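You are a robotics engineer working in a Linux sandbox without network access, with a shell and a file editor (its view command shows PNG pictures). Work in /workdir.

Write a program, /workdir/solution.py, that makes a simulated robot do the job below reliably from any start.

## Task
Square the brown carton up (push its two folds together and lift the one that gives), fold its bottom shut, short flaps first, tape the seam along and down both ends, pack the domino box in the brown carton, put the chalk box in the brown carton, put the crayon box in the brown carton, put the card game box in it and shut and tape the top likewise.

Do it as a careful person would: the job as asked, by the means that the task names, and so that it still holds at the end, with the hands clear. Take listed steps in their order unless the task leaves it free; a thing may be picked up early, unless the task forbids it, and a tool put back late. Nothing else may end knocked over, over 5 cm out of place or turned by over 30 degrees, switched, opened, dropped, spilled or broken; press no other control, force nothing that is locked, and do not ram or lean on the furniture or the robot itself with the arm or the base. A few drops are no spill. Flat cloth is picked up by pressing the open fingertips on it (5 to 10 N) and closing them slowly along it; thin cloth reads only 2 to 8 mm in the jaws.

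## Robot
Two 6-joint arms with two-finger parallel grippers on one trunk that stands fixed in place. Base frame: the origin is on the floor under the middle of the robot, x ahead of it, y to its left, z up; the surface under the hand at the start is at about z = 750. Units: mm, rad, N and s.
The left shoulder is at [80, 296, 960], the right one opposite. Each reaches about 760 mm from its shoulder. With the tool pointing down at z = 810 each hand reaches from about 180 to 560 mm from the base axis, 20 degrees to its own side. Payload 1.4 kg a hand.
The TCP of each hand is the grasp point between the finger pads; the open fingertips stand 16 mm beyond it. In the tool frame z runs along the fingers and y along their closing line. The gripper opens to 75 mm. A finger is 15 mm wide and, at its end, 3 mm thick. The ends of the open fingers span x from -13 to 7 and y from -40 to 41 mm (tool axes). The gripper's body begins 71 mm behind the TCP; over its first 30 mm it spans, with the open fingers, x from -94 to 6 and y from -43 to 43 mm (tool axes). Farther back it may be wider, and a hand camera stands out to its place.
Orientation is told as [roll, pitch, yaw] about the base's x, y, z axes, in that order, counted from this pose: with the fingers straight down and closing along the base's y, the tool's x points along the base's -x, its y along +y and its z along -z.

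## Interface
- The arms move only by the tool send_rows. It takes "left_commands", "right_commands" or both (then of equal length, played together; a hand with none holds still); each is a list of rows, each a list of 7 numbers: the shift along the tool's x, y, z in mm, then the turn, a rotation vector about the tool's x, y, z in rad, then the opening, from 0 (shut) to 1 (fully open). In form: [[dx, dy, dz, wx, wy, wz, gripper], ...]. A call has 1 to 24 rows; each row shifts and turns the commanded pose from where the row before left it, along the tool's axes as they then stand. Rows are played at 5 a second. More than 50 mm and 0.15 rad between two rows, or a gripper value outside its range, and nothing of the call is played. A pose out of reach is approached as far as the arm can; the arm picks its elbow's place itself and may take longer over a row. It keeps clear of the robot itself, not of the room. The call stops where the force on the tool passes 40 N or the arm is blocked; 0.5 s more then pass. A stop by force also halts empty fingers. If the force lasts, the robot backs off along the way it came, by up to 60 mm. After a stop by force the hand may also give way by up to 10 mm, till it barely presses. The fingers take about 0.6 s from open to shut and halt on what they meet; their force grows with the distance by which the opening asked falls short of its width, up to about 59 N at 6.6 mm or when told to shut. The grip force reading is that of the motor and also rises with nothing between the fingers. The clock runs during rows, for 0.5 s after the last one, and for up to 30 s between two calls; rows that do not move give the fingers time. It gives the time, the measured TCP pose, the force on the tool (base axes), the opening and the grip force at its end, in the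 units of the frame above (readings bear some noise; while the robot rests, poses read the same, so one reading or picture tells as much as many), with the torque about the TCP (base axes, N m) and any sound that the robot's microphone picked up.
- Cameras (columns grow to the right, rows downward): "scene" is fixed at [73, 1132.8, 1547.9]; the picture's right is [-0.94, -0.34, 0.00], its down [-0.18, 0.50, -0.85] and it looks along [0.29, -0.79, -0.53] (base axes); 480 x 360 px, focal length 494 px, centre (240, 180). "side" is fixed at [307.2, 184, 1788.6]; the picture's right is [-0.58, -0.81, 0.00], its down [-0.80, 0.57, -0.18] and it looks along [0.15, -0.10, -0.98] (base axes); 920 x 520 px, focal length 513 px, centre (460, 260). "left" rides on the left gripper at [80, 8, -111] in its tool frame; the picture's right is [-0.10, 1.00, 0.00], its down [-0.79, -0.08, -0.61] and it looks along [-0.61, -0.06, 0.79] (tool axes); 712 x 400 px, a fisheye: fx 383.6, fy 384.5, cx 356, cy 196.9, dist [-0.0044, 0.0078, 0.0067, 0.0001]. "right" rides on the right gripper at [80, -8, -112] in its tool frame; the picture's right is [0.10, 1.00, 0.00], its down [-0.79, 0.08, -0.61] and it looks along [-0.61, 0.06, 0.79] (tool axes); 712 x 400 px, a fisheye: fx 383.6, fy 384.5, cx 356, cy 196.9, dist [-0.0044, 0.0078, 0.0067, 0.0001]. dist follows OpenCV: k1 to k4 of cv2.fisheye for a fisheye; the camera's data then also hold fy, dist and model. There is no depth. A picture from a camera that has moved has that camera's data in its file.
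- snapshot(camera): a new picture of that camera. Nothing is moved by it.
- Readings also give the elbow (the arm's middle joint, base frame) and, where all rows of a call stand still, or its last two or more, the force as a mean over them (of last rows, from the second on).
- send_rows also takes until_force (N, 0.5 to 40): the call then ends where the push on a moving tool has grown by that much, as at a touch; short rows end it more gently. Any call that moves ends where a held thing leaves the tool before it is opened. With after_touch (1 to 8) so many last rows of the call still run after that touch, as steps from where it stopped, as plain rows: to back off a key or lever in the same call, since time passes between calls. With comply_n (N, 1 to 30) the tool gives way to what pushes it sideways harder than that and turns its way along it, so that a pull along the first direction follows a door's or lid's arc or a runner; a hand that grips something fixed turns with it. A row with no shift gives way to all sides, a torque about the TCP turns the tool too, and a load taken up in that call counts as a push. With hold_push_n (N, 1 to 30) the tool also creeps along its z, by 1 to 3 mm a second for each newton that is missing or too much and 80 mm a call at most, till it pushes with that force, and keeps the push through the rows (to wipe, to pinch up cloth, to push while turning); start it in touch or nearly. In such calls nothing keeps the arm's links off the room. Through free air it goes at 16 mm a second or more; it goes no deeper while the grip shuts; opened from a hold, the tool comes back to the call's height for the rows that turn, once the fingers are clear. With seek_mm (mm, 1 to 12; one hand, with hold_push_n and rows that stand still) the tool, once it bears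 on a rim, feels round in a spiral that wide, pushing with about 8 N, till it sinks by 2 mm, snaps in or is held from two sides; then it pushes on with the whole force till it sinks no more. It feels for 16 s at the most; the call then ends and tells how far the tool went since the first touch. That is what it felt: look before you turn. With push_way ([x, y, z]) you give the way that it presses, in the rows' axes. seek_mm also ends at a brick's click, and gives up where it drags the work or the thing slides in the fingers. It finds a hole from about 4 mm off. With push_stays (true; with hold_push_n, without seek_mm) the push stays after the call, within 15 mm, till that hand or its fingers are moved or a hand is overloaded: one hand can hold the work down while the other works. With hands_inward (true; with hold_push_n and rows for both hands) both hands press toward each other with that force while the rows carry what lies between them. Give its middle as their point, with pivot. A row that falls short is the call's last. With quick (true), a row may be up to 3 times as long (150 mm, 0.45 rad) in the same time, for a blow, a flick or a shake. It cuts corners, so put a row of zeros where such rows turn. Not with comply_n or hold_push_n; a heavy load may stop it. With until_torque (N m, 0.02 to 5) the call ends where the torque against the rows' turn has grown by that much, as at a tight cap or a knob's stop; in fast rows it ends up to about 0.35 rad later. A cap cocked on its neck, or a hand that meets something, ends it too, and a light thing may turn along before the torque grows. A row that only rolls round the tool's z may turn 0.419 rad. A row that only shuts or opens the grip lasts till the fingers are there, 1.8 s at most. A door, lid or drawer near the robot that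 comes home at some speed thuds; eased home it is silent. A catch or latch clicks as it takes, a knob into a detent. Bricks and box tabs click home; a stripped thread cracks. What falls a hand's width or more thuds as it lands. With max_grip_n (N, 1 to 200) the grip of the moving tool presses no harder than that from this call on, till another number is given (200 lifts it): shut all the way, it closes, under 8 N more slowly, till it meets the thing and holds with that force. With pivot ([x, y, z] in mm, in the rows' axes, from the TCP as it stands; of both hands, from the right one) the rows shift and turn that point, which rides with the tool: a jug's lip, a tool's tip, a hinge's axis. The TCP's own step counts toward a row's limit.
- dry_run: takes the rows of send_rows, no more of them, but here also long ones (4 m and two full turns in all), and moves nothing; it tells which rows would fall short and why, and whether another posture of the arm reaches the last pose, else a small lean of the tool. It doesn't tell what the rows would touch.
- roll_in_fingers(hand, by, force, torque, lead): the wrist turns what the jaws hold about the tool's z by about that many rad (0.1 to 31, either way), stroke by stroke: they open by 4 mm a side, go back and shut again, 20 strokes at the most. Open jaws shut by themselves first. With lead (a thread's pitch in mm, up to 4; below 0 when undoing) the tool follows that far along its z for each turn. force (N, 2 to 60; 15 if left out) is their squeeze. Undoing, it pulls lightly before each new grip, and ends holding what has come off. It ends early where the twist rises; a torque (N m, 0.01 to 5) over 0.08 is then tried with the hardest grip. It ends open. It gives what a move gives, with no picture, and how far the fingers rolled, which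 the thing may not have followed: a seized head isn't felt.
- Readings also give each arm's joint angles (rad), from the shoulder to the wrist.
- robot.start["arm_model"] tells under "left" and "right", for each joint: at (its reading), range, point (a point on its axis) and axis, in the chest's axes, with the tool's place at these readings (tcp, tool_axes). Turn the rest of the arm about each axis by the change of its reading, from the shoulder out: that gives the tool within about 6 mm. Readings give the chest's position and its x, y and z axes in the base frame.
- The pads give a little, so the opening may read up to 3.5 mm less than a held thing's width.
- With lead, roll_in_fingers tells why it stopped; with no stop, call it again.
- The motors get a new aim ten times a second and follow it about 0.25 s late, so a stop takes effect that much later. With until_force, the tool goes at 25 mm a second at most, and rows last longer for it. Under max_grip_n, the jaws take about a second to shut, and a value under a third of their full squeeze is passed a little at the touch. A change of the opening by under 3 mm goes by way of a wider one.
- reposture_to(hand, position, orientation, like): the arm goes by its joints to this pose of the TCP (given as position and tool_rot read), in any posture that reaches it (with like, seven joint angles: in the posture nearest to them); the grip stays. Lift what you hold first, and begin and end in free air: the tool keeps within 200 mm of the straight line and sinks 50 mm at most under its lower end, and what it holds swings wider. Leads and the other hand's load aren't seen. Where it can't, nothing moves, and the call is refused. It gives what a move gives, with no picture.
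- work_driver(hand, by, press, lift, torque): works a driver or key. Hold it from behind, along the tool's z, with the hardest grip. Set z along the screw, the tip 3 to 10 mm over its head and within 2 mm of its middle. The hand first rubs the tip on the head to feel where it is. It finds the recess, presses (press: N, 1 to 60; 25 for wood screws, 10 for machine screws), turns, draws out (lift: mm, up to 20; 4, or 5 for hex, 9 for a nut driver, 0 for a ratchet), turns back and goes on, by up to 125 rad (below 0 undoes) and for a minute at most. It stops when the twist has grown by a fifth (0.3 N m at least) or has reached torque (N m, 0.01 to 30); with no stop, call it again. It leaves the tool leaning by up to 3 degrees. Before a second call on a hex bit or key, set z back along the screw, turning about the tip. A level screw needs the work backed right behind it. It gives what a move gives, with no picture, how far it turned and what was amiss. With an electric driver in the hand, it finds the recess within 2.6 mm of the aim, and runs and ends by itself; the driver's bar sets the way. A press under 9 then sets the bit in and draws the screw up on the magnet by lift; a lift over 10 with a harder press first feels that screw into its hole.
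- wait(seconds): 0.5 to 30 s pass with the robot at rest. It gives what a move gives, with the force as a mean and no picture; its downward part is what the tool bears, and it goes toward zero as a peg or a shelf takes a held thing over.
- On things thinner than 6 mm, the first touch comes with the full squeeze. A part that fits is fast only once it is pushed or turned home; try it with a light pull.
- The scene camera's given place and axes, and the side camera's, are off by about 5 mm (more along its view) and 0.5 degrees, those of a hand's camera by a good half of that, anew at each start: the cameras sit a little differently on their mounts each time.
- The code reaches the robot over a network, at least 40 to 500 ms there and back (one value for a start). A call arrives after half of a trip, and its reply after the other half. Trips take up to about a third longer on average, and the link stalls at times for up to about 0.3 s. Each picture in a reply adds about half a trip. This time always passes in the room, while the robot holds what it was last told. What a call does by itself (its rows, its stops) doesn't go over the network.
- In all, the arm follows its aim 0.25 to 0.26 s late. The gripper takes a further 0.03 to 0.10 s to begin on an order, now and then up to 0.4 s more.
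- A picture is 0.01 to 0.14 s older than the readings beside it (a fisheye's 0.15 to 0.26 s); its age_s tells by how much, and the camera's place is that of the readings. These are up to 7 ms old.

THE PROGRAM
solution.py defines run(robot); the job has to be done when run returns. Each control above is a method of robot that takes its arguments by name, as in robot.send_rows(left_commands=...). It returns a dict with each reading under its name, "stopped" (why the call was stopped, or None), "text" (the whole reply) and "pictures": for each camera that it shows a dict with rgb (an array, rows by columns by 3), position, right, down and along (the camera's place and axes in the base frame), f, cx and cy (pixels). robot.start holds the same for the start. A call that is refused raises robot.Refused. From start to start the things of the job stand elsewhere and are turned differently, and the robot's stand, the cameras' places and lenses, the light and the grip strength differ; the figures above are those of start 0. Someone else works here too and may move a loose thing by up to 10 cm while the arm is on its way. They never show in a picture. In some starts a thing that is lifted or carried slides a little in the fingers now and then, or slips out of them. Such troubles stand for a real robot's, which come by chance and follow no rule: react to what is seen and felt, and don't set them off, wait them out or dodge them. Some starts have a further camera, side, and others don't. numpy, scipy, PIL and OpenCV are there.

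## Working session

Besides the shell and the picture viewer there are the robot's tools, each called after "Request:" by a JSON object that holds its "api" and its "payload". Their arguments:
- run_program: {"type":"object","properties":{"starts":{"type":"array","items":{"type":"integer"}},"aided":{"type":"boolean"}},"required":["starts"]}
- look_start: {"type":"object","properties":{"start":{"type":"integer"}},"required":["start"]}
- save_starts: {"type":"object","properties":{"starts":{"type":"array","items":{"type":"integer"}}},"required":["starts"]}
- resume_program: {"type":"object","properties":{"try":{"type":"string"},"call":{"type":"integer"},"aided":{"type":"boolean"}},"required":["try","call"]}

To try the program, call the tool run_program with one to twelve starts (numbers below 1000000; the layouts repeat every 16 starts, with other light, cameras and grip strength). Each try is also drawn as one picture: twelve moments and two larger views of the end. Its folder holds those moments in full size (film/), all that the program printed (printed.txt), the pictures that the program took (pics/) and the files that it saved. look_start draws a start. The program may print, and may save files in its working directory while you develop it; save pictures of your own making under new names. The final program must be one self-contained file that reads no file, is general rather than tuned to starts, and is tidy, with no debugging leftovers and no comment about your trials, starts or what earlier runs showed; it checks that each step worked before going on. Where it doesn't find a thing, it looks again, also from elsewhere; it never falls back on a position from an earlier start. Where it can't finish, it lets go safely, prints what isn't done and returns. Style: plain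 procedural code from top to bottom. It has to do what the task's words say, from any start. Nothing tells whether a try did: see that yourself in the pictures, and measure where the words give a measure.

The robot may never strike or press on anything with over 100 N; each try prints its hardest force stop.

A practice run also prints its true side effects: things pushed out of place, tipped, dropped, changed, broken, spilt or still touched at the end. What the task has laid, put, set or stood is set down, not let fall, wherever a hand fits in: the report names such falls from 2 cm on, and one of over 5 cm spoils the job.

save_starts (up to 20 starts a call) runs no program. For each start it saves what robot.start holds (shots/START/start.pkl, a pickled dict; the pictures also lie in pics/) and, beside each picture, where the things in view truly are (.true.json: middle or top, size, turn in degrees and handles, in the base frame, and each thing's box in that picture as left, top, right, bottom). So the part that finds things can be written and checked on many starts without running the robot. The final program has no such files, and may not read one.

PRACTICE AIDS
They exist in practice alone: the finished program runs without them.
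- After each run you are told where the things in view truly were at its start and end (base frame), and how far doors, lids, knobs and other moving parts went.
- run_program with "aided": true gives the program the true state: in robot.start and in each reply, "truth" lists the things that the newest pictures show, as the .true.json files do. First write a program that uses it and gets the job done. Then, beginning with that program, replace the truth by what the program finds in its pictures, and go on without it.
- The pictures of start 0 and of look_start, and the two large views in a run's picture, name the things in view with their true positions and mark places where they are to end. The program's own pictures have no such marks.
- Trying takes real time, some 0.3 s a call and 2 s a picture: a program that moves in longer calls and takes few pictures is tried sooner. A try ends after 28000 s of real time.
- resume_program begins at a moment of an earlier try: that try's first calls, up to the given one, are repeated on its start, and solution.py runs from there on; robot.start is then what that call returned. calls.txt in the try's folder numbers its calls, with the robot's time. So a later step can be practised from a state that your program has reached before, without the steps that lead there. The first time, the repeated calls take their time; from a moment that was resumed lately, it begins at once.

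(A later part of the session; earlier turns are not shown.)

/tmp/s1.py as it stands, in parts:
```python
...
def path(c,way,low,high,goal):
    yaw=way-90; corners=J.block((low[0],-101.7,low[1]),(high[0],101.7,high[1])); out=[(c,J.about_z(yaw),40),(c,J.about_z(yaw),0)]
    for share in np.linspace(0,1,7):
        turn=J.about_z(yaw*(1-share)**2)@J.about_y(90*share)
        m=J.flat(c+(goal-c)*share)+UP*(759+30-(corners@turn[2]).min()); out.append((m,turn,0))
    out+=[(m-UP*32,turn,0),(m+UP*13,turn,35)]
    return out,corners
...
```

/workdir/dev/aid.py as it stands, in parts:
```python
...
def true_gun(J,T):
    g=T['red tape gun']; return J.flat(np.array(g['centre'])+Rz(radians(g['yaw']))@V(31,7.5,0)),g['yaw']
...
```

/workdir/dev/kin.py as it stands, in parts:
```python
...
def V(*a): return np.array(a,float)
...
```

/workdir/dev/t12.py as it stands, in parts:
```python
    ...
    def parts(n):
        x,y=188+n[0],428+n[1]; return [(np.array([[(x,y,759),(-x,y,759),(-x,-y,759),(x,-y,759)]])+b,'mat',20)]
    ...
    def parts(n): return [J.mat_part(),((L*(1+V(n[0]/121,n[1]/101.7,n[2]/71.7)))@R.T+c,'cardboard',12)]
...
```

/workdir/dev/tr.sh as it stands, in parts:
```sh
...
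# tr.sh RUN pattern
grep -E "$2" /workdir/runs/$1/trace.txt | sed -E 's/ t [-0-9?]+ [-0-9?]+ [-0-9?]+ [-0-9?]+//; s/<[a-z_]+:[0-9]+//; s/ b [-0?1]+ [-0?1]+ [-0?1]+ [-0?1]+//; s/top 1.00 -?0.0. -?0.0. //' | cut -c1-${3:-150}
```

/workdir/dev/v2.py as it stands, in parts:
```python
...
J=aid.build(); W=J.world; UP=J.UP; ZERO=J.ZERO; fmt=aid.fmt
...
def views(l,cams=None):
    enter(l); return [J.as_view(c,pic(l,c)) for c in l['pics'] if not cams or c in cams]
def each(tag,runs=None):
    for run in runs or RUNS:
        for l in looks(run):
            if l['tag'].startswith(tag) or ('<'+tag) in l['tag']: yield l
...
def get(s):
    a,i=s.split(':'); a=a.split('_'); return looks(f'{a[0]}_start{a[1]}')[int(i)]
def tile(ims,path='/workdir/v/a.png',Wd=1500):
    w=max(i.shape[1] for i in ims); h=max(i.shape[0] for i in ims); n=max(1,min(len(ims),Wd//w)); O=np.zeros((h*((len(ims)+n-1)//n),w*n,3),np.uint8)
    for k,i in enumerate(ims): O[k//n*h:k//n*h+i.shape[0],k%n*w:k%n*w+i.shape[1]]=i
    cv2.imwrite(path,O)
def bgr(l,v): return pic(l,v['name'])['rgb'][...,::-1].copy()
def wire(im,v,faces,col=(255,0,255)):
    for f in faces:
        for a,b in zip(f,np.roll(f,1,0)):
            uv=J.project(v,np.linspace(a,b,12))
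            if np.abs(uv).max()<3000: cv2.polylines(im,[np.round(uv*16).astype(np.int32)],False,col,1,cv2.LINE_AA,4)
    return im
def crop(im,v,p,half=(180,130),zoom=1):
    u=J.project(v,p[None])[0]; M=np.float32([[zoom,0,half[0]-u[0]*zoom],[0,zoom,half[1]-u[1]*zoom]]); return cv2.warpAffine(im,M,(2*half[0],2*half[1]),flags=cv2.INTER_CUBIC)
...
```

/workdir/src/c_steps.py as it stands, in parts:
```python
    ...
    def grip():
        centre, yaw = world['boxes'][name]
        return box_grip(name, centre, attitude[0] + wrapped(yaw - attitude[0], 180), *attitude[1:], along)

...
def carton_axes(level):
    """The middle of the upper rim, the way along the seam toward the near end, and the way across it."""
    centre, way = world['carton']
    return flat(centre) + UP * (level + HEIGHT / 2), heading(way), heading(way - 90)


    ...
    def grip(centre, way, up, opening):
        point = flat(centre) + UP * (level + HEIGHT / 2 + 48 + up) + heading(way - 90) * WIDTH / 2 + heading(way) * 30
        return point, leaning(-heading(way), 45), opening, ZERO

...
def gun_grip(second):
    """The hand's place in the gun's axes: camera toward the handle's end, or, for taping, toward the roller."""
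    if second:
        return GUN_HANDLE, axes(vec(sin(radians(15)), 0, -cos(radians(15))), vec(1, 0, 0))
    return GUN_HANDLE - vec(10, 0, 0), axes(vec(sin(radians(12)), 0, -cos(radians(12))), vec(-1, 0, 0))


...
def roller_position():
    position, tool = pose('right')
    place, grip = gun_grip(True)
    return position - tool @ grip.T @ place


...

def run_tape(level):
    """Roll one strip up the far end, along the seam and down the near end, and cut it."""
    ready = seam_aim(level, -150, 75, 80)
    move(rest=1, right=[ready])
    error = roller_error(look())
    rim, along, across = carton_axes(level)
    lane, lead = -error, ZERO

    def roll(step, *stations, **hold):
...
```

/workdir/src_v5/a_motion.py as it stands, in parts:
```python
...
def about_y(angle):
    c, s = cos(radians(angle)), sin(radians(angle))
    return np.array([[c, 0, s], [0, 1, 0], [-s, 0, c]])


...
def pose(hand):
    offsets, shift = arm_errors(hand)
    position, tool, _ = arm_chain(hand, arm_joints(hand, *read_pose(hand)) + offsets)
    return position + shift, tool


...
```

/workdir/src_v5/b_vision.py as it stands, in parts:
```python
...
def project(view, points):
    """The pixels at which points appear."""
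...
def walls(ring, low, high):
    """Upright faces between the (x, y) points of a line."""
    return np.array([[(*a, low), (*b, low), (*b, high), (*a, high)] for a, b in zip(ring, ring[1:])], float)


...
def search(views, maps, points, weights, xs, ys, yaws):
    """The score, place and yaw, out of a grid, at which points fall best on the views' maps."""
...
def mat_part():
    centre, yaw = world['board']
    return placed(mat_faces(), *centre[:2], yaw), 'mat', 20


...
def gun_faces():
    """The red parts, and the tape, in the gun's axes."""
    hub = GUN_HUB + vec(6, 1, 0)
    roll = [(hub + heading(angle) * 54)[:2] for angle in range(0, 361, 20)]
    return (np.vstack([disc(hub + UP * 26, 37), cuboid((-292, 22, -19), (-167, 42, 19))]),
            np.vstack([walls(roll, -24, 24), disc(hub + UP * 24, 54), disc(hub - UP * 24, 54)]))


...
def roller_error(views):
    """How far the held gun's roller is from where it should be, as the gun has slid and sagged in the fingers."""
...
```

View /workdir/v/a.png

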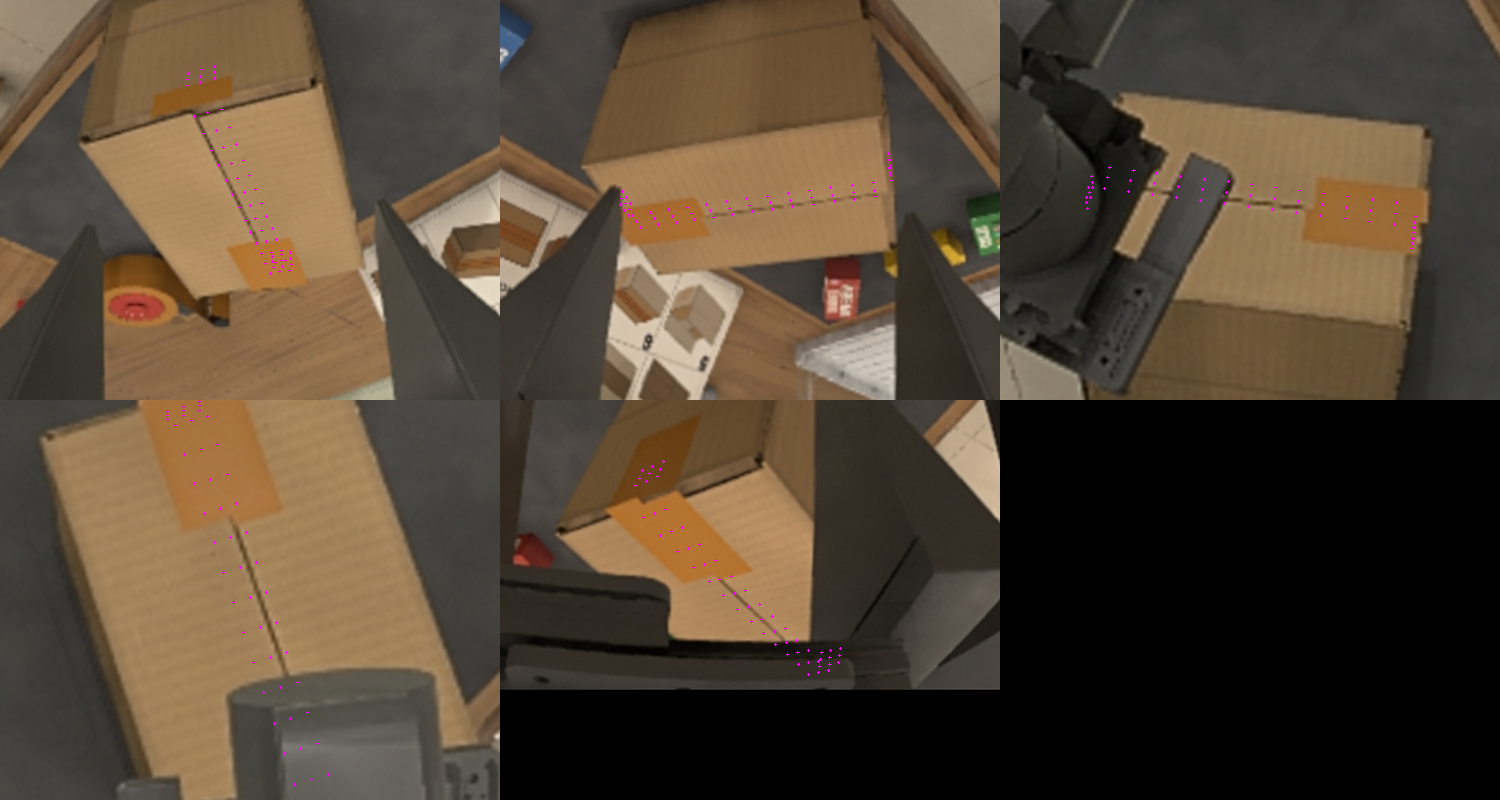

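```bash
cd /workdir; for r in 38 42; do grep -E "run_tape" runs/054_start$r/trace.txt | head -42 | sed -E 's/roll:[0-9]+<//; s/run_tape//; s/<apply_tape:[0-9]+//; s/ top [-0-9. ]+az/ az/; s/ t [-0-9?]+ [-0-9?]+ [-0-9?]+ [-0-9?]+//; s/ w[0-9]+//g' | cut -c1-170; echo; done; grep -iE "tape|heard" runs/054_start38/printed.txt | head
```

```text
256 t360 :799 r[4 -2 -9 F 2 0 -4] | C 399 17 880 az 152 th 88 b 88 88 53 53 roller -150 -5 59 
257 t361 look:93<:800  | C 399 17 880 az 152 th 88 b 88 88 53 53 roller -150 -5 59 
262 t364 :810 l[3 -1 2 F -1 -0 1] | C 399 17 880 az 152 th 88 b 88 88 53 53 roller -150 -5 59 
263 t368 :811 l[-1 5 -2 F -0 1 17] | C 399 17 880 az 152 th 88 b 90 90 90 88 roller -151 -5 59 
264 t370 :812 r[2 -2 -2 F 1 0 -4] | C 399 17 880 az 152 th 88 b 90 90 90 88 roller -147 9 -60 
265 t371 :813 r[3 -1 -7 F 1 0 -4] | C 399 17 880 az 152 th 88 b 90 90 90 88 roller -123 9 -65 
266 t374 :814 l[1 4 -2 F -4 3 18] r[-0 0 -9 F 5 -2 -3] | C 399 16 880 az 152 th 88 b 90 90 90 88 roller -117 12 -67 
267 t376 :816 r[2 -0 -7 F 5 -3 -5] | C 399 16 880 az 152 th 88 b 90 90 90 88 roller -116 13 -38 heard: rip
268 t378 :817 r[2 0 -5 F 4 -4 -5] | C 399 16 880 az 152 th 88 b 90 90 90 88 roller -119 12 -11 heard: rip
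269 t381 :818 l[-1 4 -2 F -1 2 18] r[1 -1 -4 F -0 -1 -4] | C 399 16 880 az 152 th 88 b 90 90 90 88 roller -116 12 31 
270 t382 :819 r[-4 4 -10 F 0 1 -3] | C 399 16 880 az 152 th 88 b 90 90 90 88 roller -90 11 25 
271 t384 :821 r[-2 4 3 F 1 0 -3] | C 399 16 880 az 152 th 88 b 90 90 90 89 roller -92 17 14 
272 t388 :822 r[-1 4 3 F 1 -0 3] | C 398 14 880 az 152 th 88 b 90 90 90 90 roller -91 19 13 
273 t390 :823 r[-3 5 3 F 2 -1 4] | C 398 14 880 az 152 th 88 b 90 90 90 90 roller -59 16 13 heard: rip
274 t392 :825 l[1 -2 -5 F 0 2 -1] | C 399 14 880 az 152 th 88 b 90 90 90 90 roller -59 16 13 
275 t396 :826 l[-3 4 -1 F -0 1 16] | C 398 14 880 az 152 th 88 b 90 90 90 90 roller -58 16 13 
276 t398 :828 r[-3 5 4 F 2 1 6] | C 398 14 880 az 152 th 88 b 90 90 90 90 roller -25 17 12 heard: rip
277 t401 :828 r[-2 5 4 F 1 1 4] | C 398 14 880 az 152 th 88 b 90 90 90 90 roller 1 18 12 
278 t403 :828 r[-4 5 6 F 0 0 5] | C 398 14 880 az 152 th 88 b 90 90 90 90 roller 28 18 13 
279 t405 :828 r[-4 5 5 F 0 -0 4] | C 398 14 880 az 152 th 88 b 90 90 90 90 roller 52 17 13 
280 t406 :828 r[-3 3 6 F 1 -1 4] | C 398 14 880 az 152 th 88 b 90 90 90 90 roller 76 19 12 heard: snap
281 t408 :828 r[-13 7 -24 F -0 1 -5] | C 398 14 880 az 152 th 88 b 90 90 90 90 roller 121 7 -27 
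282 t412 :829 r[2 -0 -2 F -0 -0 -3] | C 399 14 880 az 152 th 88 b 90 90 90 90 roller 130 19 -16 
283 t414 :830 l[-4 3 -3 F 2 -0 19] r[7 -4 -1 F -6 3 -3] | C 399 13 880 az 152 th 88 b 90 90 90 90 roller 116 18 -15 heard: rip
284 t416 :831 r[5 -4 -4 F -5 2 -3] | C 399 13 880 az 152 th 88 b 90 90 90 90 roller 115 19 -39 
285 t418 :832 r[5 -4 -5 F -5 3 -3] | C 399 13 880 az 152 th 88 b 90 90 90 90 roller 116 18 -62 
286 t420 :833 r[4 -2 -5 F -2 2 -5] | C 400 13 880 az 152 th 88 b 90 90 90 90 roller 116 21 -64 heard: snap
287 t422 :834 l[-2 2 -1 F -1 1 15] r[2 -2 -4 F 0 -1 -5] | C 399 13 880 az 152 th 88 b 90 90 90 90 roller 137 22 -65 
288 t424 :835 r[1 2 -10 F 0 -2 -5] | C 399 13 880 az 152 th 88 b 90 90 90 90 roller 135 25 29 
289 t427 :836 l[2 -1 -5 F 0 0 0] | C 400 13 880 az 152 th 88 b 90 90 90 90 roller 136 25 29 
290 t430 :837 r[3 -1 -3 F -1 0 -4] | C 400 13 880 az 152 th 88 b 90 90 90 90 roller -149 5 60 
291 t432 :838 l[3 -0 -4 F 1 -1 1] | C 400 13 880 az 152 th 88 b 90 90 90 90 roller -149 5 60 

252 t459 :799 r[0 -3 -10 F -2 -1 -6] | C 402 19 880 az 152 th 89 b 88 88 53 53 roller -151 -5 64 
253 t461 look:93<:800  | C 402 19 880 az 152 th 89 b 88 88 53 53 roller -151 -5 64 
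258 t466 :810 l[1 -1 3 F 1 -1 1] | C 402 19 880 az 152 th 89 b 88 88 53 53 roller -151 -5 64 
259 t470 :811 l[-3 6 -2 F -1 2 18] | C 402 19 880 az 152 th 89 b 90 90 90 90 roller -149 -5 64 
260 t472 :812 r[-3 -3 -6 F 1 0 -4] | C 402 19 880 az 152 th 89 b 90 90 90 90 roller -146 -1 -61 
261 t474 :813 r[-2 -2 -7 F 2 0 -4] | C 403 19 880 az 152 th 89 b 90 90 90 90 roller -123 2 -63 
262 t477 :814 l[-1 4 -3 F -4 4 18] r[-4 -1 -10 F 6 -3 -4] | C 403 19 880 az 152 th 89 b 90 90 90 90 roller -118 2 -65 
263 t479 :816 r[1 -2 -7 F 6 -3 -4] | C 403 19 880 az 152 th 89 b 90 90 90 90 roller -115 6 -35 heard: rip
264 t482 :817 r[0 -1 -5 F 5 -3 -4] | C 402 19 880 az 152 th 89 b 90 90 90 90 roller -116 6 -8 heard: rip
265 t485 :818 l[-3 5 -2 F -0 1 17] r[-1 -2 -5 F -0 -0 -5] | C 402 19 880 az 152 th 89 b 90 90 90 90 roller -113 3 33 
266 t487 :819 r[-7 2 -11 F 2 1 -3] | C 402 19 880 az 152 th 89 b 90 90 90 90 roller -84 3 26 
267 t489 :821 r[-4 4 -1 F 1 1 -3] | C 403 19 880 az 152 th 89 b 90 90 90 90 roller -88 11 13 heard: rip
268 t493 :822 r[-5 3 1 F 0 -0 6] | C 403 18 880 az 152 th 89 b 90 90 90 90 roller -86 9 13 
269 t495 :823 r[-6 4 1 F 2 -0 5] | C 403 18 880 az 152 th 89 b 90 90 90 90 roller -56 8 13 heard: rip
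270 t498 :825 l[-0 -1 -4 F 0 -1 0] | C 403 18 880 az 152 th 89 b 90 90 90 90 roller -56 8 13 
271 t502 :826 l[-5 5 -1 F -2 2 17] | C 403 18 880 az 152 th 89 b 90 90 90 90 roller -54 9 13 
272 t505 :828 r[-6 5 2 F 1 -0 3] | C 403 18 880 az 152 th 89 b 90 90 90 90 roller -20 12 12 heard: rip, rip
273 t507 :828 r[-6 5 3 F 1 0 5] | C 403 18 880 az 152 th 89 b 90 90 90 90 roller 10 12 12 heard: rip
274 t510 :828 r[-6 5 4 F 2 -2 4] | C 403 17 880 az 152 th 89 b 90 90 90 90 roller 37 10 12 heard: rip
275 t512 :828 r[-6 4 4 F 1 -2 3] | C 403 17 880 az 152 th 89 b 90 90 90 90 roller 59 7 13 heard: rip
276 t514 :828 r[-7 3 4 F 2 -1 3] | C 403 17 880 az 152 th 89 b 90 90 90 90 roller 84 9 12 heard: rip
277 t516 :828 r[-16 5 -39 F -1 1 -3] | C 403 17 880 az 152 th 89 b 90 90 90 90 roller 127 -10 -41 heard: rip
278 t520 :829 r[-0 -1 -1 F 0 -0 -4] | C 403 17 880 az 152 th 89 b 90 90 90 90 roller 135 18 -13 
279 t523 :830 l[-6 5 -2 F 2 -1 18] r[8 -7 -1 F -5 3 -3] | C 403 16 880 az 152 th 89 b 90 90 90 90 roller 115 8 -11 heard: rip
280 t525 :831 r[5 -7 -5 F -4 3 -4] | C 404 16 880 az 152 th 89 b 90 90 90 90 roller 116 10 -37 heard: rip
281 t527 :832 r[5 -7 -6 F -5 2 -3] | C 404 16 880 az 152 th 89 b 90 90 90 90 roller 116 12 -58 heard: rip
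282 t530 :833 r[4 -4 -9 F -2 1 -5] | C 404 16 880 az 152 th 89 b 90 90 90 90 roller 115 15 -63 heard: snap
283 t532 :834 l[-3 3 -1 F -1 2 15] r[-1 -2 -4 F 0 -0 -4] | C 404 16 880 az 152 th 89 b 90 90 90 90 roller 148 15 -60 
284 t534 :835 r[-2 1 -8 F -0 -0 -7] | C 404 15 880 az 152 th 89 b 90 90 90 90 roller 147 15 35 
285 t538 :836 l[1 -1 -3 F -1 0 -0] | C 404 16 880 az 152 th 89 b 90 90 90 90 roller 148 14 36 
286 t541 :837 r[-1 -2 -5 F -3 -1 -7] | C 404 16 880 az 152 th 89 b 90 90 90 90 roller -147 -1 70 
287 t543 :838 l[3 -2 -1 F 0 0 0] | C 404 16 880 az 152 th 89 b 90 90 90 90 roller -147 -1 71 
541 t994 :799 r[1 -0 -8 F 3 -0 -3] | C 405 26 811 az 152 th 89 b ? 90 90 ? roller -150 -4 63 
542 t996 look:93<:800  | C 405 26 811 az 152 th 89 b ? 90 90 ? roller -150 -4 63 
547 t1001 :810 l[2 -2 1 F -0 0 1] | C 405 26 811 az 152 th 89 b ? 90 90 ? roller -150 -4 63 
548 t1005 :811 l[-2 7 -3 F -2 2 19] | C 405 26 811 az 152 th 89 b ? 90 90 ? roller -148 -4 63 
549 t1008 :812 r[-2 -2 -3 F -0 -1 -4] | C 405 25 811 az 152 th 89 b ? 90 90 ? roller -145 -1 -58 
550 t1009 :813 r[-2 -1 -8 F 1 -0 -4] | C 405 25 811 az 152 th 89 b ? 90 90 ? roller -121 -0 -64 
551 t1012 :814 l[-1 5 -2 F -6 5 20] r[-4 1 -9 F 6 -3 -3] | C 405 25 811 az 152 th 89 b ? 90 90 ? roller -116 1 -65 heard: rip
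552 t1015 :816 r[-0 1 -5 F 4 -4 -4] | C 405 25 811 az 152 th 89 b ? 90 90 ? roller -116 6 -33 heard: rip, snap, rip
553 t1017 :817 r[-1 2 -4 F 6 -2 -5] | C 405 25 811 az 152 th 89 b ? 90 90 ? roller -118 4 -8 heard: rip
554 t1020 :818 l[-1 7 -2 F -2 1 19] r[-1 0 -11 F 1 1 -4] | C 405 25 811 az 152 th 89 b ? 90 90 ? roller -110 -3 26 

Gave up (the short flaps do not stay folded). Not done: fold the top shut; tape the top; put the tape gun back; end
```

```bash
cd /workdir; python3 - <<'E'
import glob,re
for f in sorted(glob.glob('runs/0[45]*/trace.txt')):
    L=[l for l in open(f) if 'run_tape' in l and 'roller' in l]
    if not L: continue
    passes=[[]]; last=None
    for l in L:
        n=int(l.split()[0])
        if last and n-last>20: passes.append([])
        last=n; passes[-1].append(l)
    for p in passes:
        s=''; ac=[]; snaps=[]
        for l in p:
            x,y,z=map(int,re.search(r'roller (\S+) (\S+) (\S+)',l).groups())
            if re.search(r' r\[',l) and -80<x<100 and 5<z<20: ac.append(y); s+='r' if 'rip' in l else '.'
            if 'snap' in l: snaps.append((x,y,z))
        print(f.split('/')[1],s,ac,snaps)
E
```

```text
044_start14  [] []
044_start15  [] []
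044_start25  [] []
048_start14 .r. [-37, -7, -8] [(-118, -48, -29)]
048_start16 .rrrrrrr [-1, 2, 7, 1, -7, -9, -9, 1] []
048_start25 rrrrrrr [-2, -1, -6, -5, -4, -3, -2] [(118, 14, -57)]
049_start14 .rr [3, 3, 2] []
049_start16 .rrrrrrrr [6, 3, 1, 6, 6, 5, 6, 7, 6] [(118, 8, -59)]
049_start16 r.rrrrrrr [-3, 2, 4, 4, 1, 2, 7, 7, 5] [(-115, 1, -27), (114, 6, -60), (117, 9, -59)]
049_start23 .rrrrrrr [7, 2, 8, 4, -4, -3, -2, 12] []
049_start25 .rrrrrrr...r [-4, -1, 1, 3, 3, 1, -1, -2, -36, -27, -25, 12] [(67, -36, 13), (-148, -3, 69)]
054_start32 rrrrrr [6, 9, 11, 9, 7, 7] [(118, 12, -62)]
054_start33 rrrrrr [7, 11, 10, 9, 8, 9] [(116, 15, -61)]
054_start34 rrrrrr [7, 11, 9, 8, 7, 6] [(116, 11, -59)]
054_start36 rrrrrr [8, 9, 10, 9, 8, 6] [(115, 8, -59)]
054_start38 rr.... [16, 17, 18, 18, 17, 19] [(76, 19, 12), (116, 21, -64)]
054_start41 rrrrrr [6, 9, 9, 8, 6, 7] [(115, 9, -58)]
054_start41 rrrrrr [10, 10, 9, 7, 6, 5] [(-118, 9, -27), (116, 5, -56), (116, 9, -58)]
054_start42 rrrrrr [8, 12, 12, 10, 7, 9] [(115, 15, -63)]
054_start42 rrrrrr [7, 10, 8, 8, 7, 6] [(-116, 6, -33), (117, 9, -61), (116, 12, -63)]
054_start43 rrrrrr [7, 10, 10, 9, 10, 8] [(142, 14, -65)]
054_start47 rrrrrrr [9, 8, 9, 8, 7, 9, 6] [(117, 11, -65)]
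```

```bash
cd /workdir; cat > /tmp/q.py <<'E'
import sys; sys.path.insert(0,'/workdir/dev')
from v2 import *
ims=[]
for s in ('054_41:30','054_41:57','054_42:29','054_42:56'):
  for k in (-1,0):
    l=get(s.split(':')[0]+':'+str(int(s.split(':')[1])+k)); vs=views(l); lev=W['posture']
    for v in vs:
      if v['name']=='side' or (k==-1 and v['name']=='right'): continue
      im=bgr(l,v); rim,al,ac=J.carton_axes(lev)
      z=1.6 if v['name'] in J.HANDS else 3.5
      ims.append(crop(im,v,rim-al*(70 if k==0 else -40*(v['name']=='left')),(250,170),z))
tile(ims)
E
python3 /tmp/q.py
```

```text
(no output)
```

View /workdir/v/a.png

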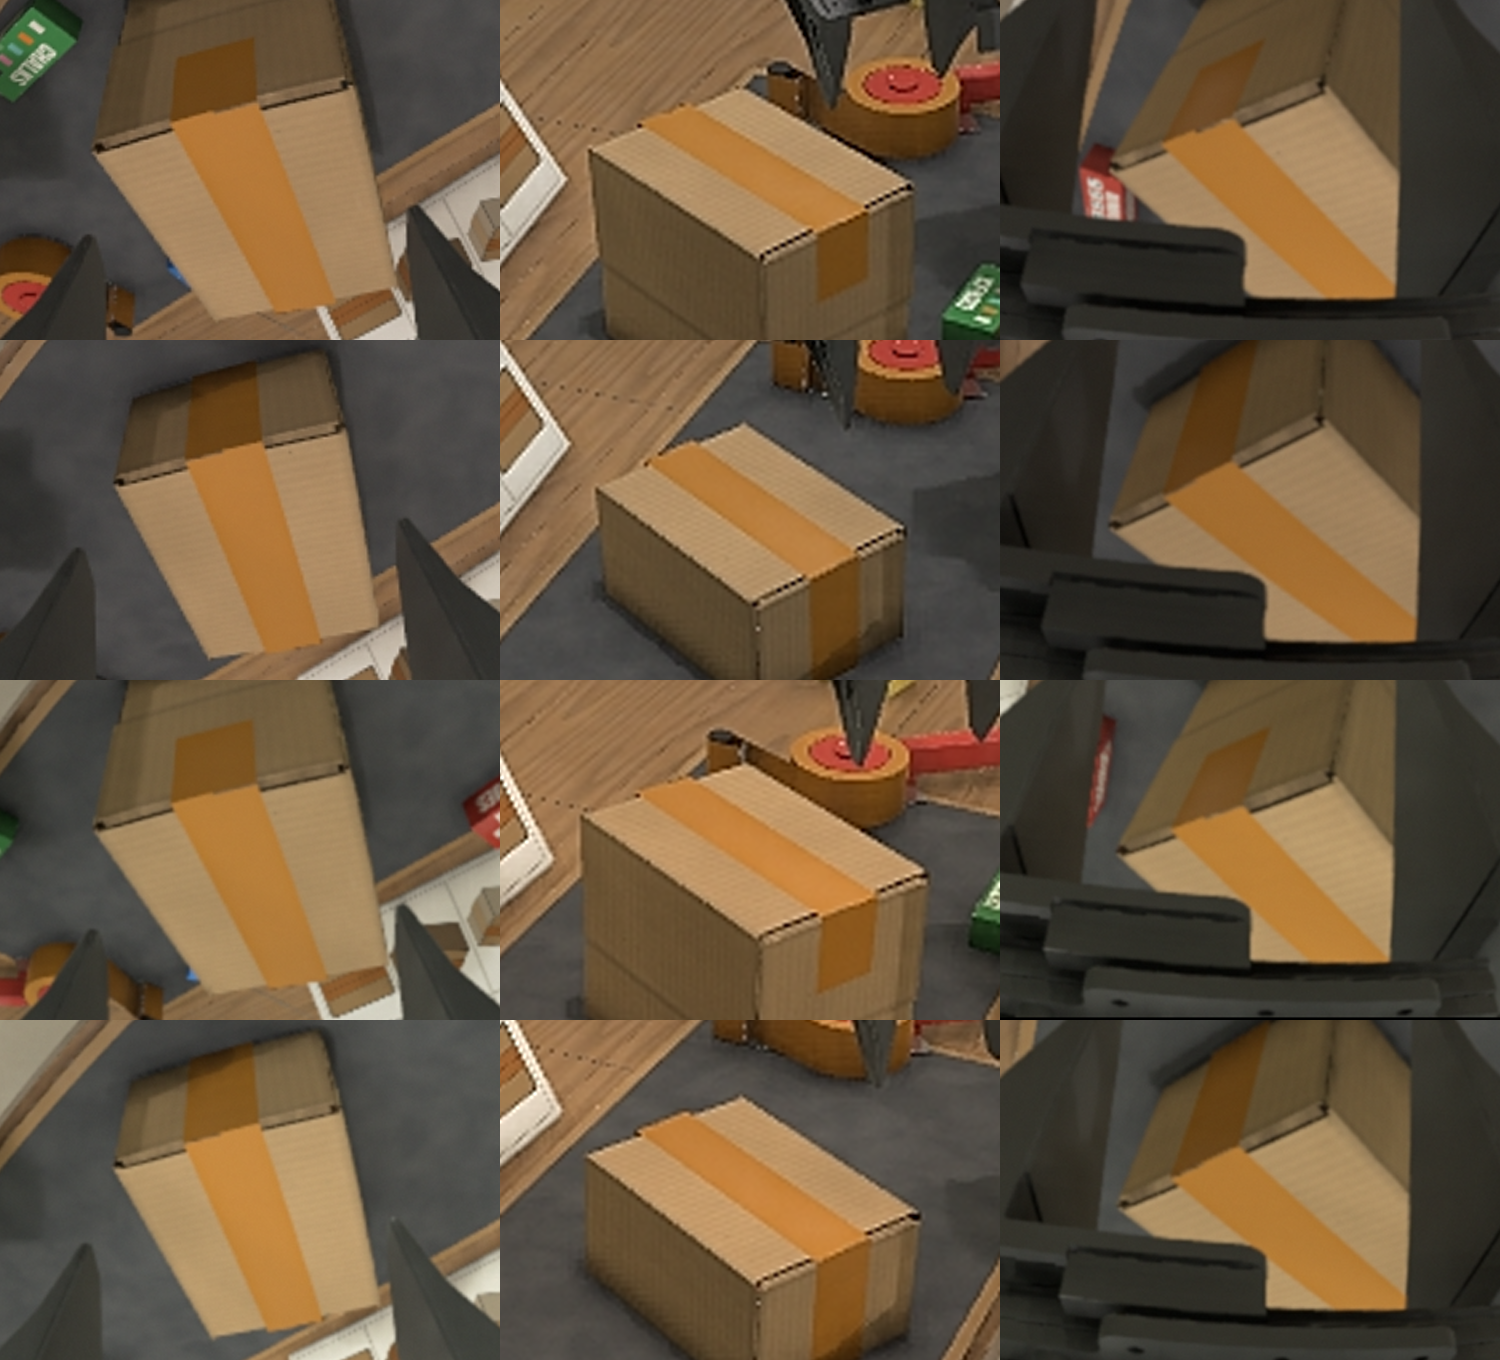

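```bash
cd /workdir; grep -n -A22 "def true_gun" dev/lib.py; cat > /tmp/q.py <<'E'
import sys; sys.path.insert(0,'/workdir/dev')
from v2 import *
for s in ('054_38:4','054_38:27','054_42:27'):
    l=get(s); print(l['alltruth']['red tape gun'])
print(list(l['alltruth']))
E
python3 /tmp/q.py
```

```text
146:def true_gun(g,G0):
147-    c=np.array(g['centre']); hd=np.array(g['handles'][0])
148-    def f(w):
149-        G=Rot.from_rotvec(w).as_matrix()@G0
150-        return np.r_[G@V(-93,-17,0)-(hd-c),1.6*(degrees(acos(np.clip(G[2,2],-1,1)))-g['tilt']),1.6*hypot(*G[:2,0])*degrees(wrap(atan2(G[1,0],G[0,0])-radians(g['yaw']))),0.01*w]
151-    G=Rot.from_rotvec(least_squares(f,np.zeros(3)).x).as_matrix()@G0
152-    return c+G@V(141,-50,-2),G
153-
154-def hold_gun(grip,W=3.7):
155-    LOAD['right']=(W,grip[1].T@(V(-115,55,0)-grip[0]),grip[1].T@(-grip[0]))
156-def gun_path(b,grip,way,n=8):
157-    """way: list of (roller,G[,F])"""
158-    r0,G0=gun_of(*b.des['right'][:2],grip); F0=b.des['right'][3]; out=[]
159-    for w in way:
160-        r,G=w[:2]; F=np.array(w[2],float) if len(w)>2 else Z
161-        m=max(1,int(np.ceil(angle(G0,G)/0.1)))
162-        out+=[(*tool_of(r0+(r-r0)*k/m,slerp(G0,G,k/m),grip),None,F0+(F-F0)*k/m) for k in range(1,m+1)]
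163-        r0,G0,F0=r,G,F
164-    return out
165-def gunrep(b,grip):
166-    g=b.T().get('red tape gun'); r,G=gun_of(*b.pose('right'),grip); rd,Gd=gun_of(*b.des['right'][:2],grip)
167-    s=f"   {b.n} meas {r.round(0)} d {(r-rd).round(0)} {np.degrees(Rot.from_matrix(Gd.T@G).as_rotvec()).round(1)}"
168-    if g:
{'name': 'red tape gun', 'centre': [499.0, -300.0, 788.0], 'size': [307.0, 125.0, 58.0], 'yaw': 0.0, 'tilt': 0, 'foot_top_z': [759.0, 817.0], 'handles': [[405.0, -317.0, 788.0]]}
{'name': 'red tape gun', 'centre': [555.0, -69.0, 1139.0], 'size': [307.0, 125.0, 58.0], 'yaw': -38.0, 'tilt': 88, 'foot_top_z': [977.0, 1300.0], 'handles': [[529.0, -52.0, 1228.0]]}
{'name': 'red tape gun', 'centre': [554.0, -72.0, 1144.0], 'size': [307.0, 125.0, 58.0], 'yaw': -32.0, 'tilt': 90, 'foot_top_z': [982.0, 1305.0], 'handles': [[526.0, -56.0, 1233.0]]}
['brown carton', 'domino box', 'brown carton inside', 'chalk box', 'crayon box', 'card game box', 'brown carton back bottom flap', 'brown carton back wall', 'brown carton left bottom flap', 'brown carton front bottom flap', 'black work board', 'brown carton left wall', 'brown carton back top flap', 'brown carton left top flap', 'brown carton front top flap', 'base tier left door', 'red tape gun', 'base tier front snap bead', 'base tier door frame', 'brown carton right bottom flap', 'brown carton right wall', 'brown carton right top flap', 'base tier right door', 'carton leaflet', 'sponge']
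```

```bash
cd /workdir; cat > /tmp/q.py <<'E'
import sys; sys.path.insert(0,'/workdir/dev')
from v2 import *
ims=[]
def gun_true(l):
    return lib.true_gun(l['truth'].get('red tape gun') or l['alltruth']['red tape gun'],J.pose('right')[1]@J.gun_grip(True)[1].T)
for s in ('054_38:27','054_42:27'):
    l=get(s); vs=views(l); got={}
    fit=J.fit
    def spy(views,parts,*a,**k):
        r=fit(views,parts,*a,**k); got['v']=list(views); got['p']=parts(r[0]); return r
    J.fit=spy; e=J.roller_error(vs); J.fit=fit
    r,G=gun_true(l); red,roll=J.gun_faces(); tape=np.vstack([roll,J.walls([(-55,66),(-8,-8),(0,-12),(9,-8),(12,0)],-24,24)])
    for v in got['v']:
        im=bgr(l,v); print(v['name'],v['error'])
        z=1 if v['name'] in J.HANDS else 2.5; c=r+G@V(-70,30,0)
        u=J.project(v,c[None])[0]; big=crop(im,v,c,(375,200) ,z*1.0)
        v2={**v,'focal':v['focal']*z,'centre':(v['centre']-u)*z+(375,200)}
        wire(big,v2,np.vstack([red[-6:],tape[-4:]])@G.T+r,(0,255,255)); wire(big,v2,np.vstack([got['p'][1][0][-6:],got['p'][2][0][-4:]]))
        ims.append(big)
tile(ims)
E
python3 /tmp/q.py
```

```text
left [-0.2  0.7 -0.1  0.6 -0.1 -0.2]
right [ 0.2 -0.2  0.1 -0.  -0.  -0. ]
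scene [ 0.  -0.   0.1 -0.  -0.   0. ]
side [-0.1 -0.   0.1  0.   0.  -0. ]
left [-0.7  0.3 -0.3 -0.   0.3  0. ]
right [ 0.5 -0.1 -1.  -0.1  0.  -0. ]
scene [-0.1  0.1  0.2 -0.   0.  -0. ]
side [-0.1  0.   0.1  0.  -0.  -0. ]
```

View /workdir/v/a.png

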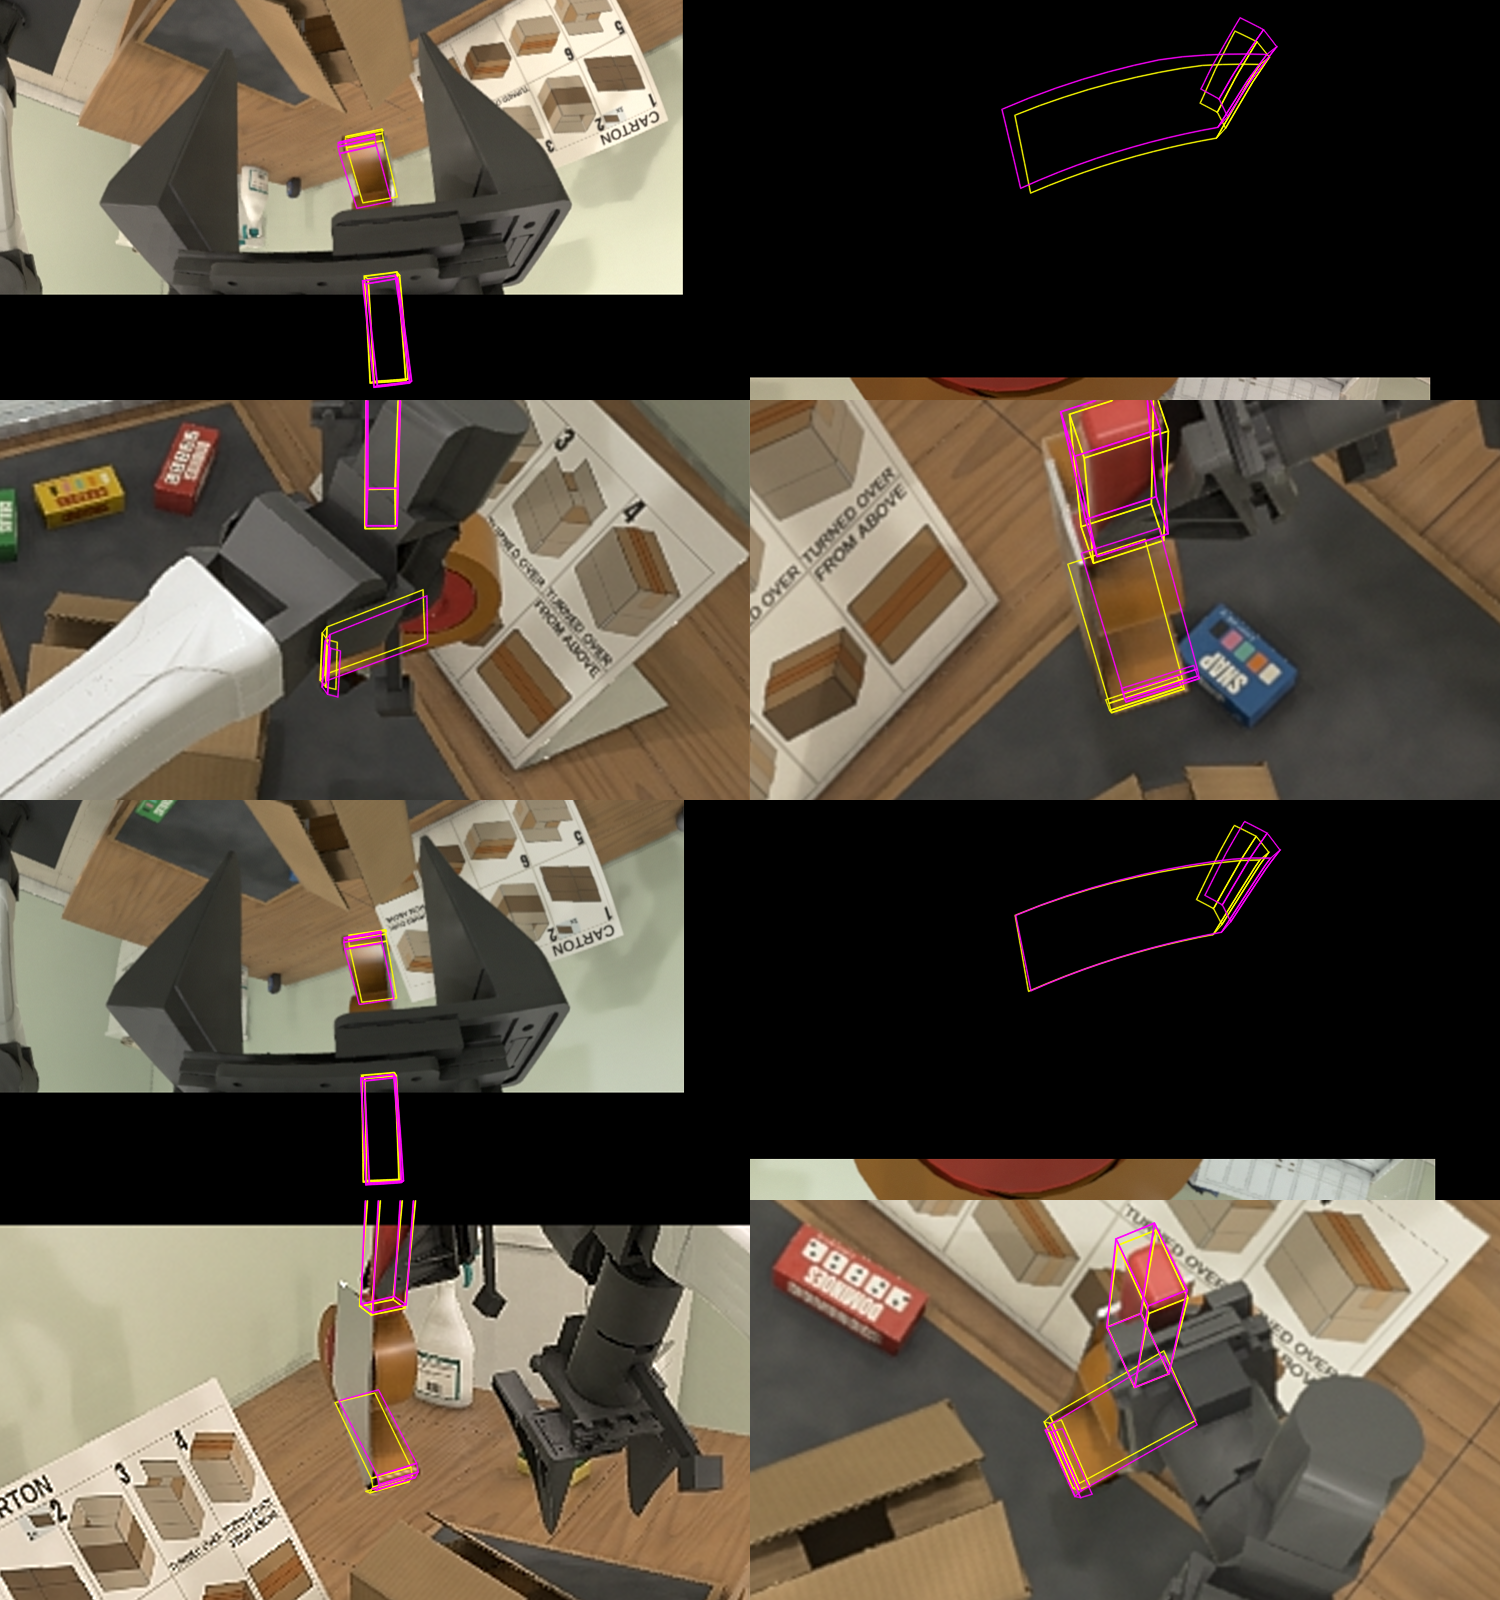

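```bash
cd /workdir; cat > /tmp/q.py <<'E'
import sys; sys.path.insert(0,'/workdir/dev')
from v2 import *
ims=[]
for s in ('054_38:27','054_36:24','054_43:21'):
    l=get(s); vs=views(l)
    r,G=lib.true_gun(l['truth']['red tape gun'],J.pose('right')[1]@J.gun_grip(True)[1].T); red,roll=J.gun_faces()
    v=vs[0]; ims.append(crop(bgr(l,v),v,r+G@V(-20,20,0),(356,200),3.5))
    v=vs[1]; ims.append(wire(bgr(l,v),v,red[:9]@G.T+r,(0,255,255)))
tile(ims)
E
python3 /tmp/q.py
```

```text
(no output)
```

View /workdir/v/a.png

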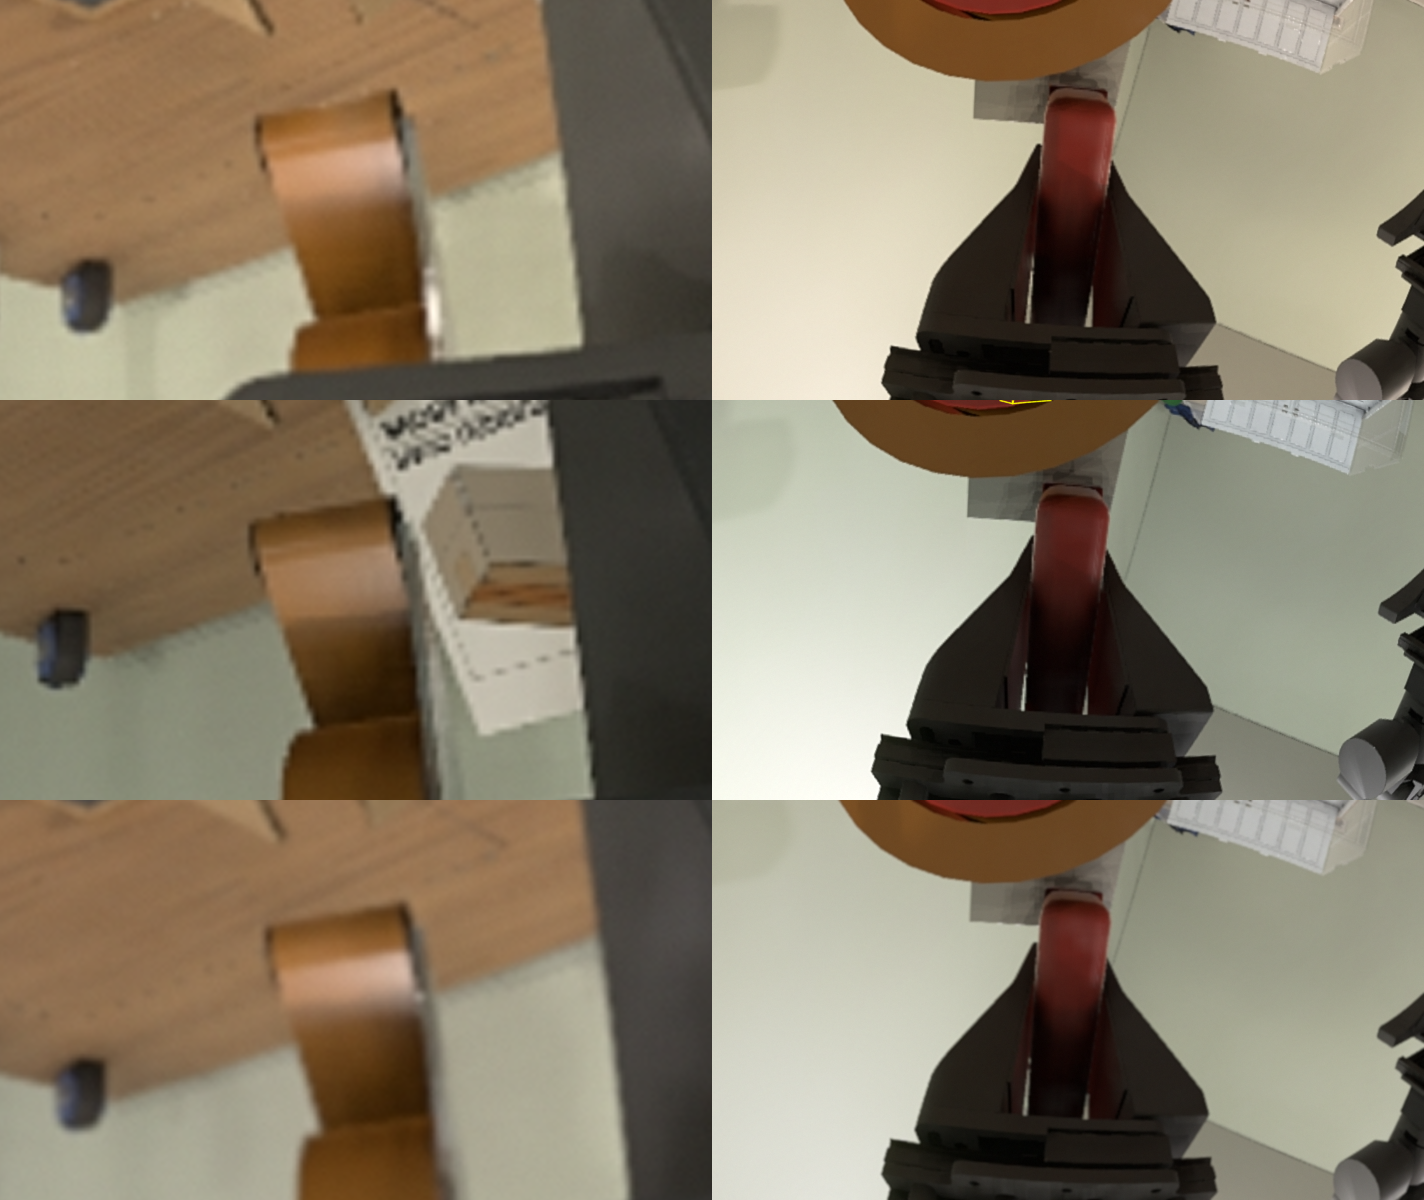

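```bash
cd /workdir; cat > /tmp/q.py <<'E'
import sys; sys.path.insert(0,'/workdir/dev')
from v2 import *
np.set_printoptions(precision=1,suppress=True,linewidth=200)
def variant(vs,cams,spread,usered=True,reaches=(14,10,6,4),col='tape',ring=[(-55, 66), (-8, -8), (0, -12), (9, -8), (12, 0)],useroll=True):
    position,tool=J.pose('right'); place,grip=J.gun_grip(True); red,roll=J.gun_faces()
    tape=np.vstack([roll]*useroll+[J.walls(ring,-24,24)])
    def held(points,sx,sy,sz,sag): return position+((points-place)@J.about_y(sag).T+V(sx,sy,sz))@grip@tool.T
    n,s,_=J.fit([v for v in vs if v['name'] in cams],lambda n:[J.mat_part()]+[(held(red,*n),'red',8)]*usered+[(held(tape,*n),col,6)],np.zeros(4),spread,reaches,W['shape'])
    return held(ZERO,*n)-J.roller_position()
S=(5,2,2,2.5)
VAR={'none':lambda vs:ZERO,'all':lambda vs:variant(vs,J.CAMERAS,S),'hands':lambda vs:variant(vs,J.HANDS,S),'left':lambda vs:variant(vs,['left'],S),'right':lambda vs:variant(vs,['right'],S),
 'fixed':lambda vs:variant(vs,['scene','side'],S),'left lum':lambda vs:variant(vs,['left'],S,col='cardboard'),'hands lum':lambda vs:variant(vs,J.HANDS,S,col='cardboard'),'all lum':lambda vs:variant(vs,J.CAMERAS,S,col='cardboard')}
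R={k:[] for k in VAR}
for l in each('run_tape'):
    vs=views(l); r,G=lib.true_gun(l['truth']['red tape gun'],J.pose('right')[1]@J.gun_grip(True)[1].T); t=r-J.roller_position()
    _,al,ac=J.carton_axes(W['posture']); A=np.array([al,ac,UP])
    for k,f in VAR.items(): R[k].append(A@(f(vs)-t))
for k,e in R.items(): e=np.array(e); print(f'{k:10}',e.mean(0),e.std(0),e[:,1])
E
python3 /tmp/q.py
```

```text
none       [-1.9  1.2  3.4] [3.4 2.3 1.8] [ 1.  -1.3 -0.2  6.7  1.9 -1.4  0.  -0.6  0.8  2.3  4.2]
all        [-1.1 -4.6  2.4] [3.1 2.6 2.3] [ -5.   -4.4  -4.   -3.2 -10.6  -5.6  -6.5  -5.9  -2.6  -0.5  -1.9]
hands      [-1.7 -3.4  3.6] [3.7 2.  1.7] [-4.9 -3.7 -3.  -2.5 -1.7 -5.4 -6.8 -5.9 -3.   0.3 -1.3]
left       [-2.  -3.4  1.4] [3.4 2.1 1.6] [-5.1 -1.8 -3.  -2.8 -2.  -5.5 -6.8 -6.  -3.4  0.2 -1.2]
right      [-1.7  0.5  4.3] [3.7 2.9 1.6] [ 1.2 -3.  -2.4  6.4  1.7 -1.7 -0.2 -3.1  0.6  1.9  4.1]
fixed      [-1.4 -4.7  1.4] [3.  2.4 2.7] [ -4.8  -5.   -4.2  -3.2 -10.7  -5.7  -6.3  -5.3  -2.3  -2.   -2.1]
left lum   [-2.1 -3.8  0.8] [3.4 2.1 1.4] [-5.  -2.4 -2.8 -2.4 -2.5 -5.7 -7.5 -7.1 -3.6 -0.5 -2.4]
hands lum  [-1.6 -4.5  2.5] [3.6 2.2 1.8] [-5.1 -4.4 -6.4 -2.7 -2.5 -5.8 -8.1 -7.4 -3.5 -0.6 -3.3]
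all lum    [-1.4 -4.4  1.5] [3.4 1.7 2.5] [-5.2 -4.9 -3.8 -2.8 -1.9 -6.5 -7.1 -6.2 -3.1 -4.7 -2.6]
```

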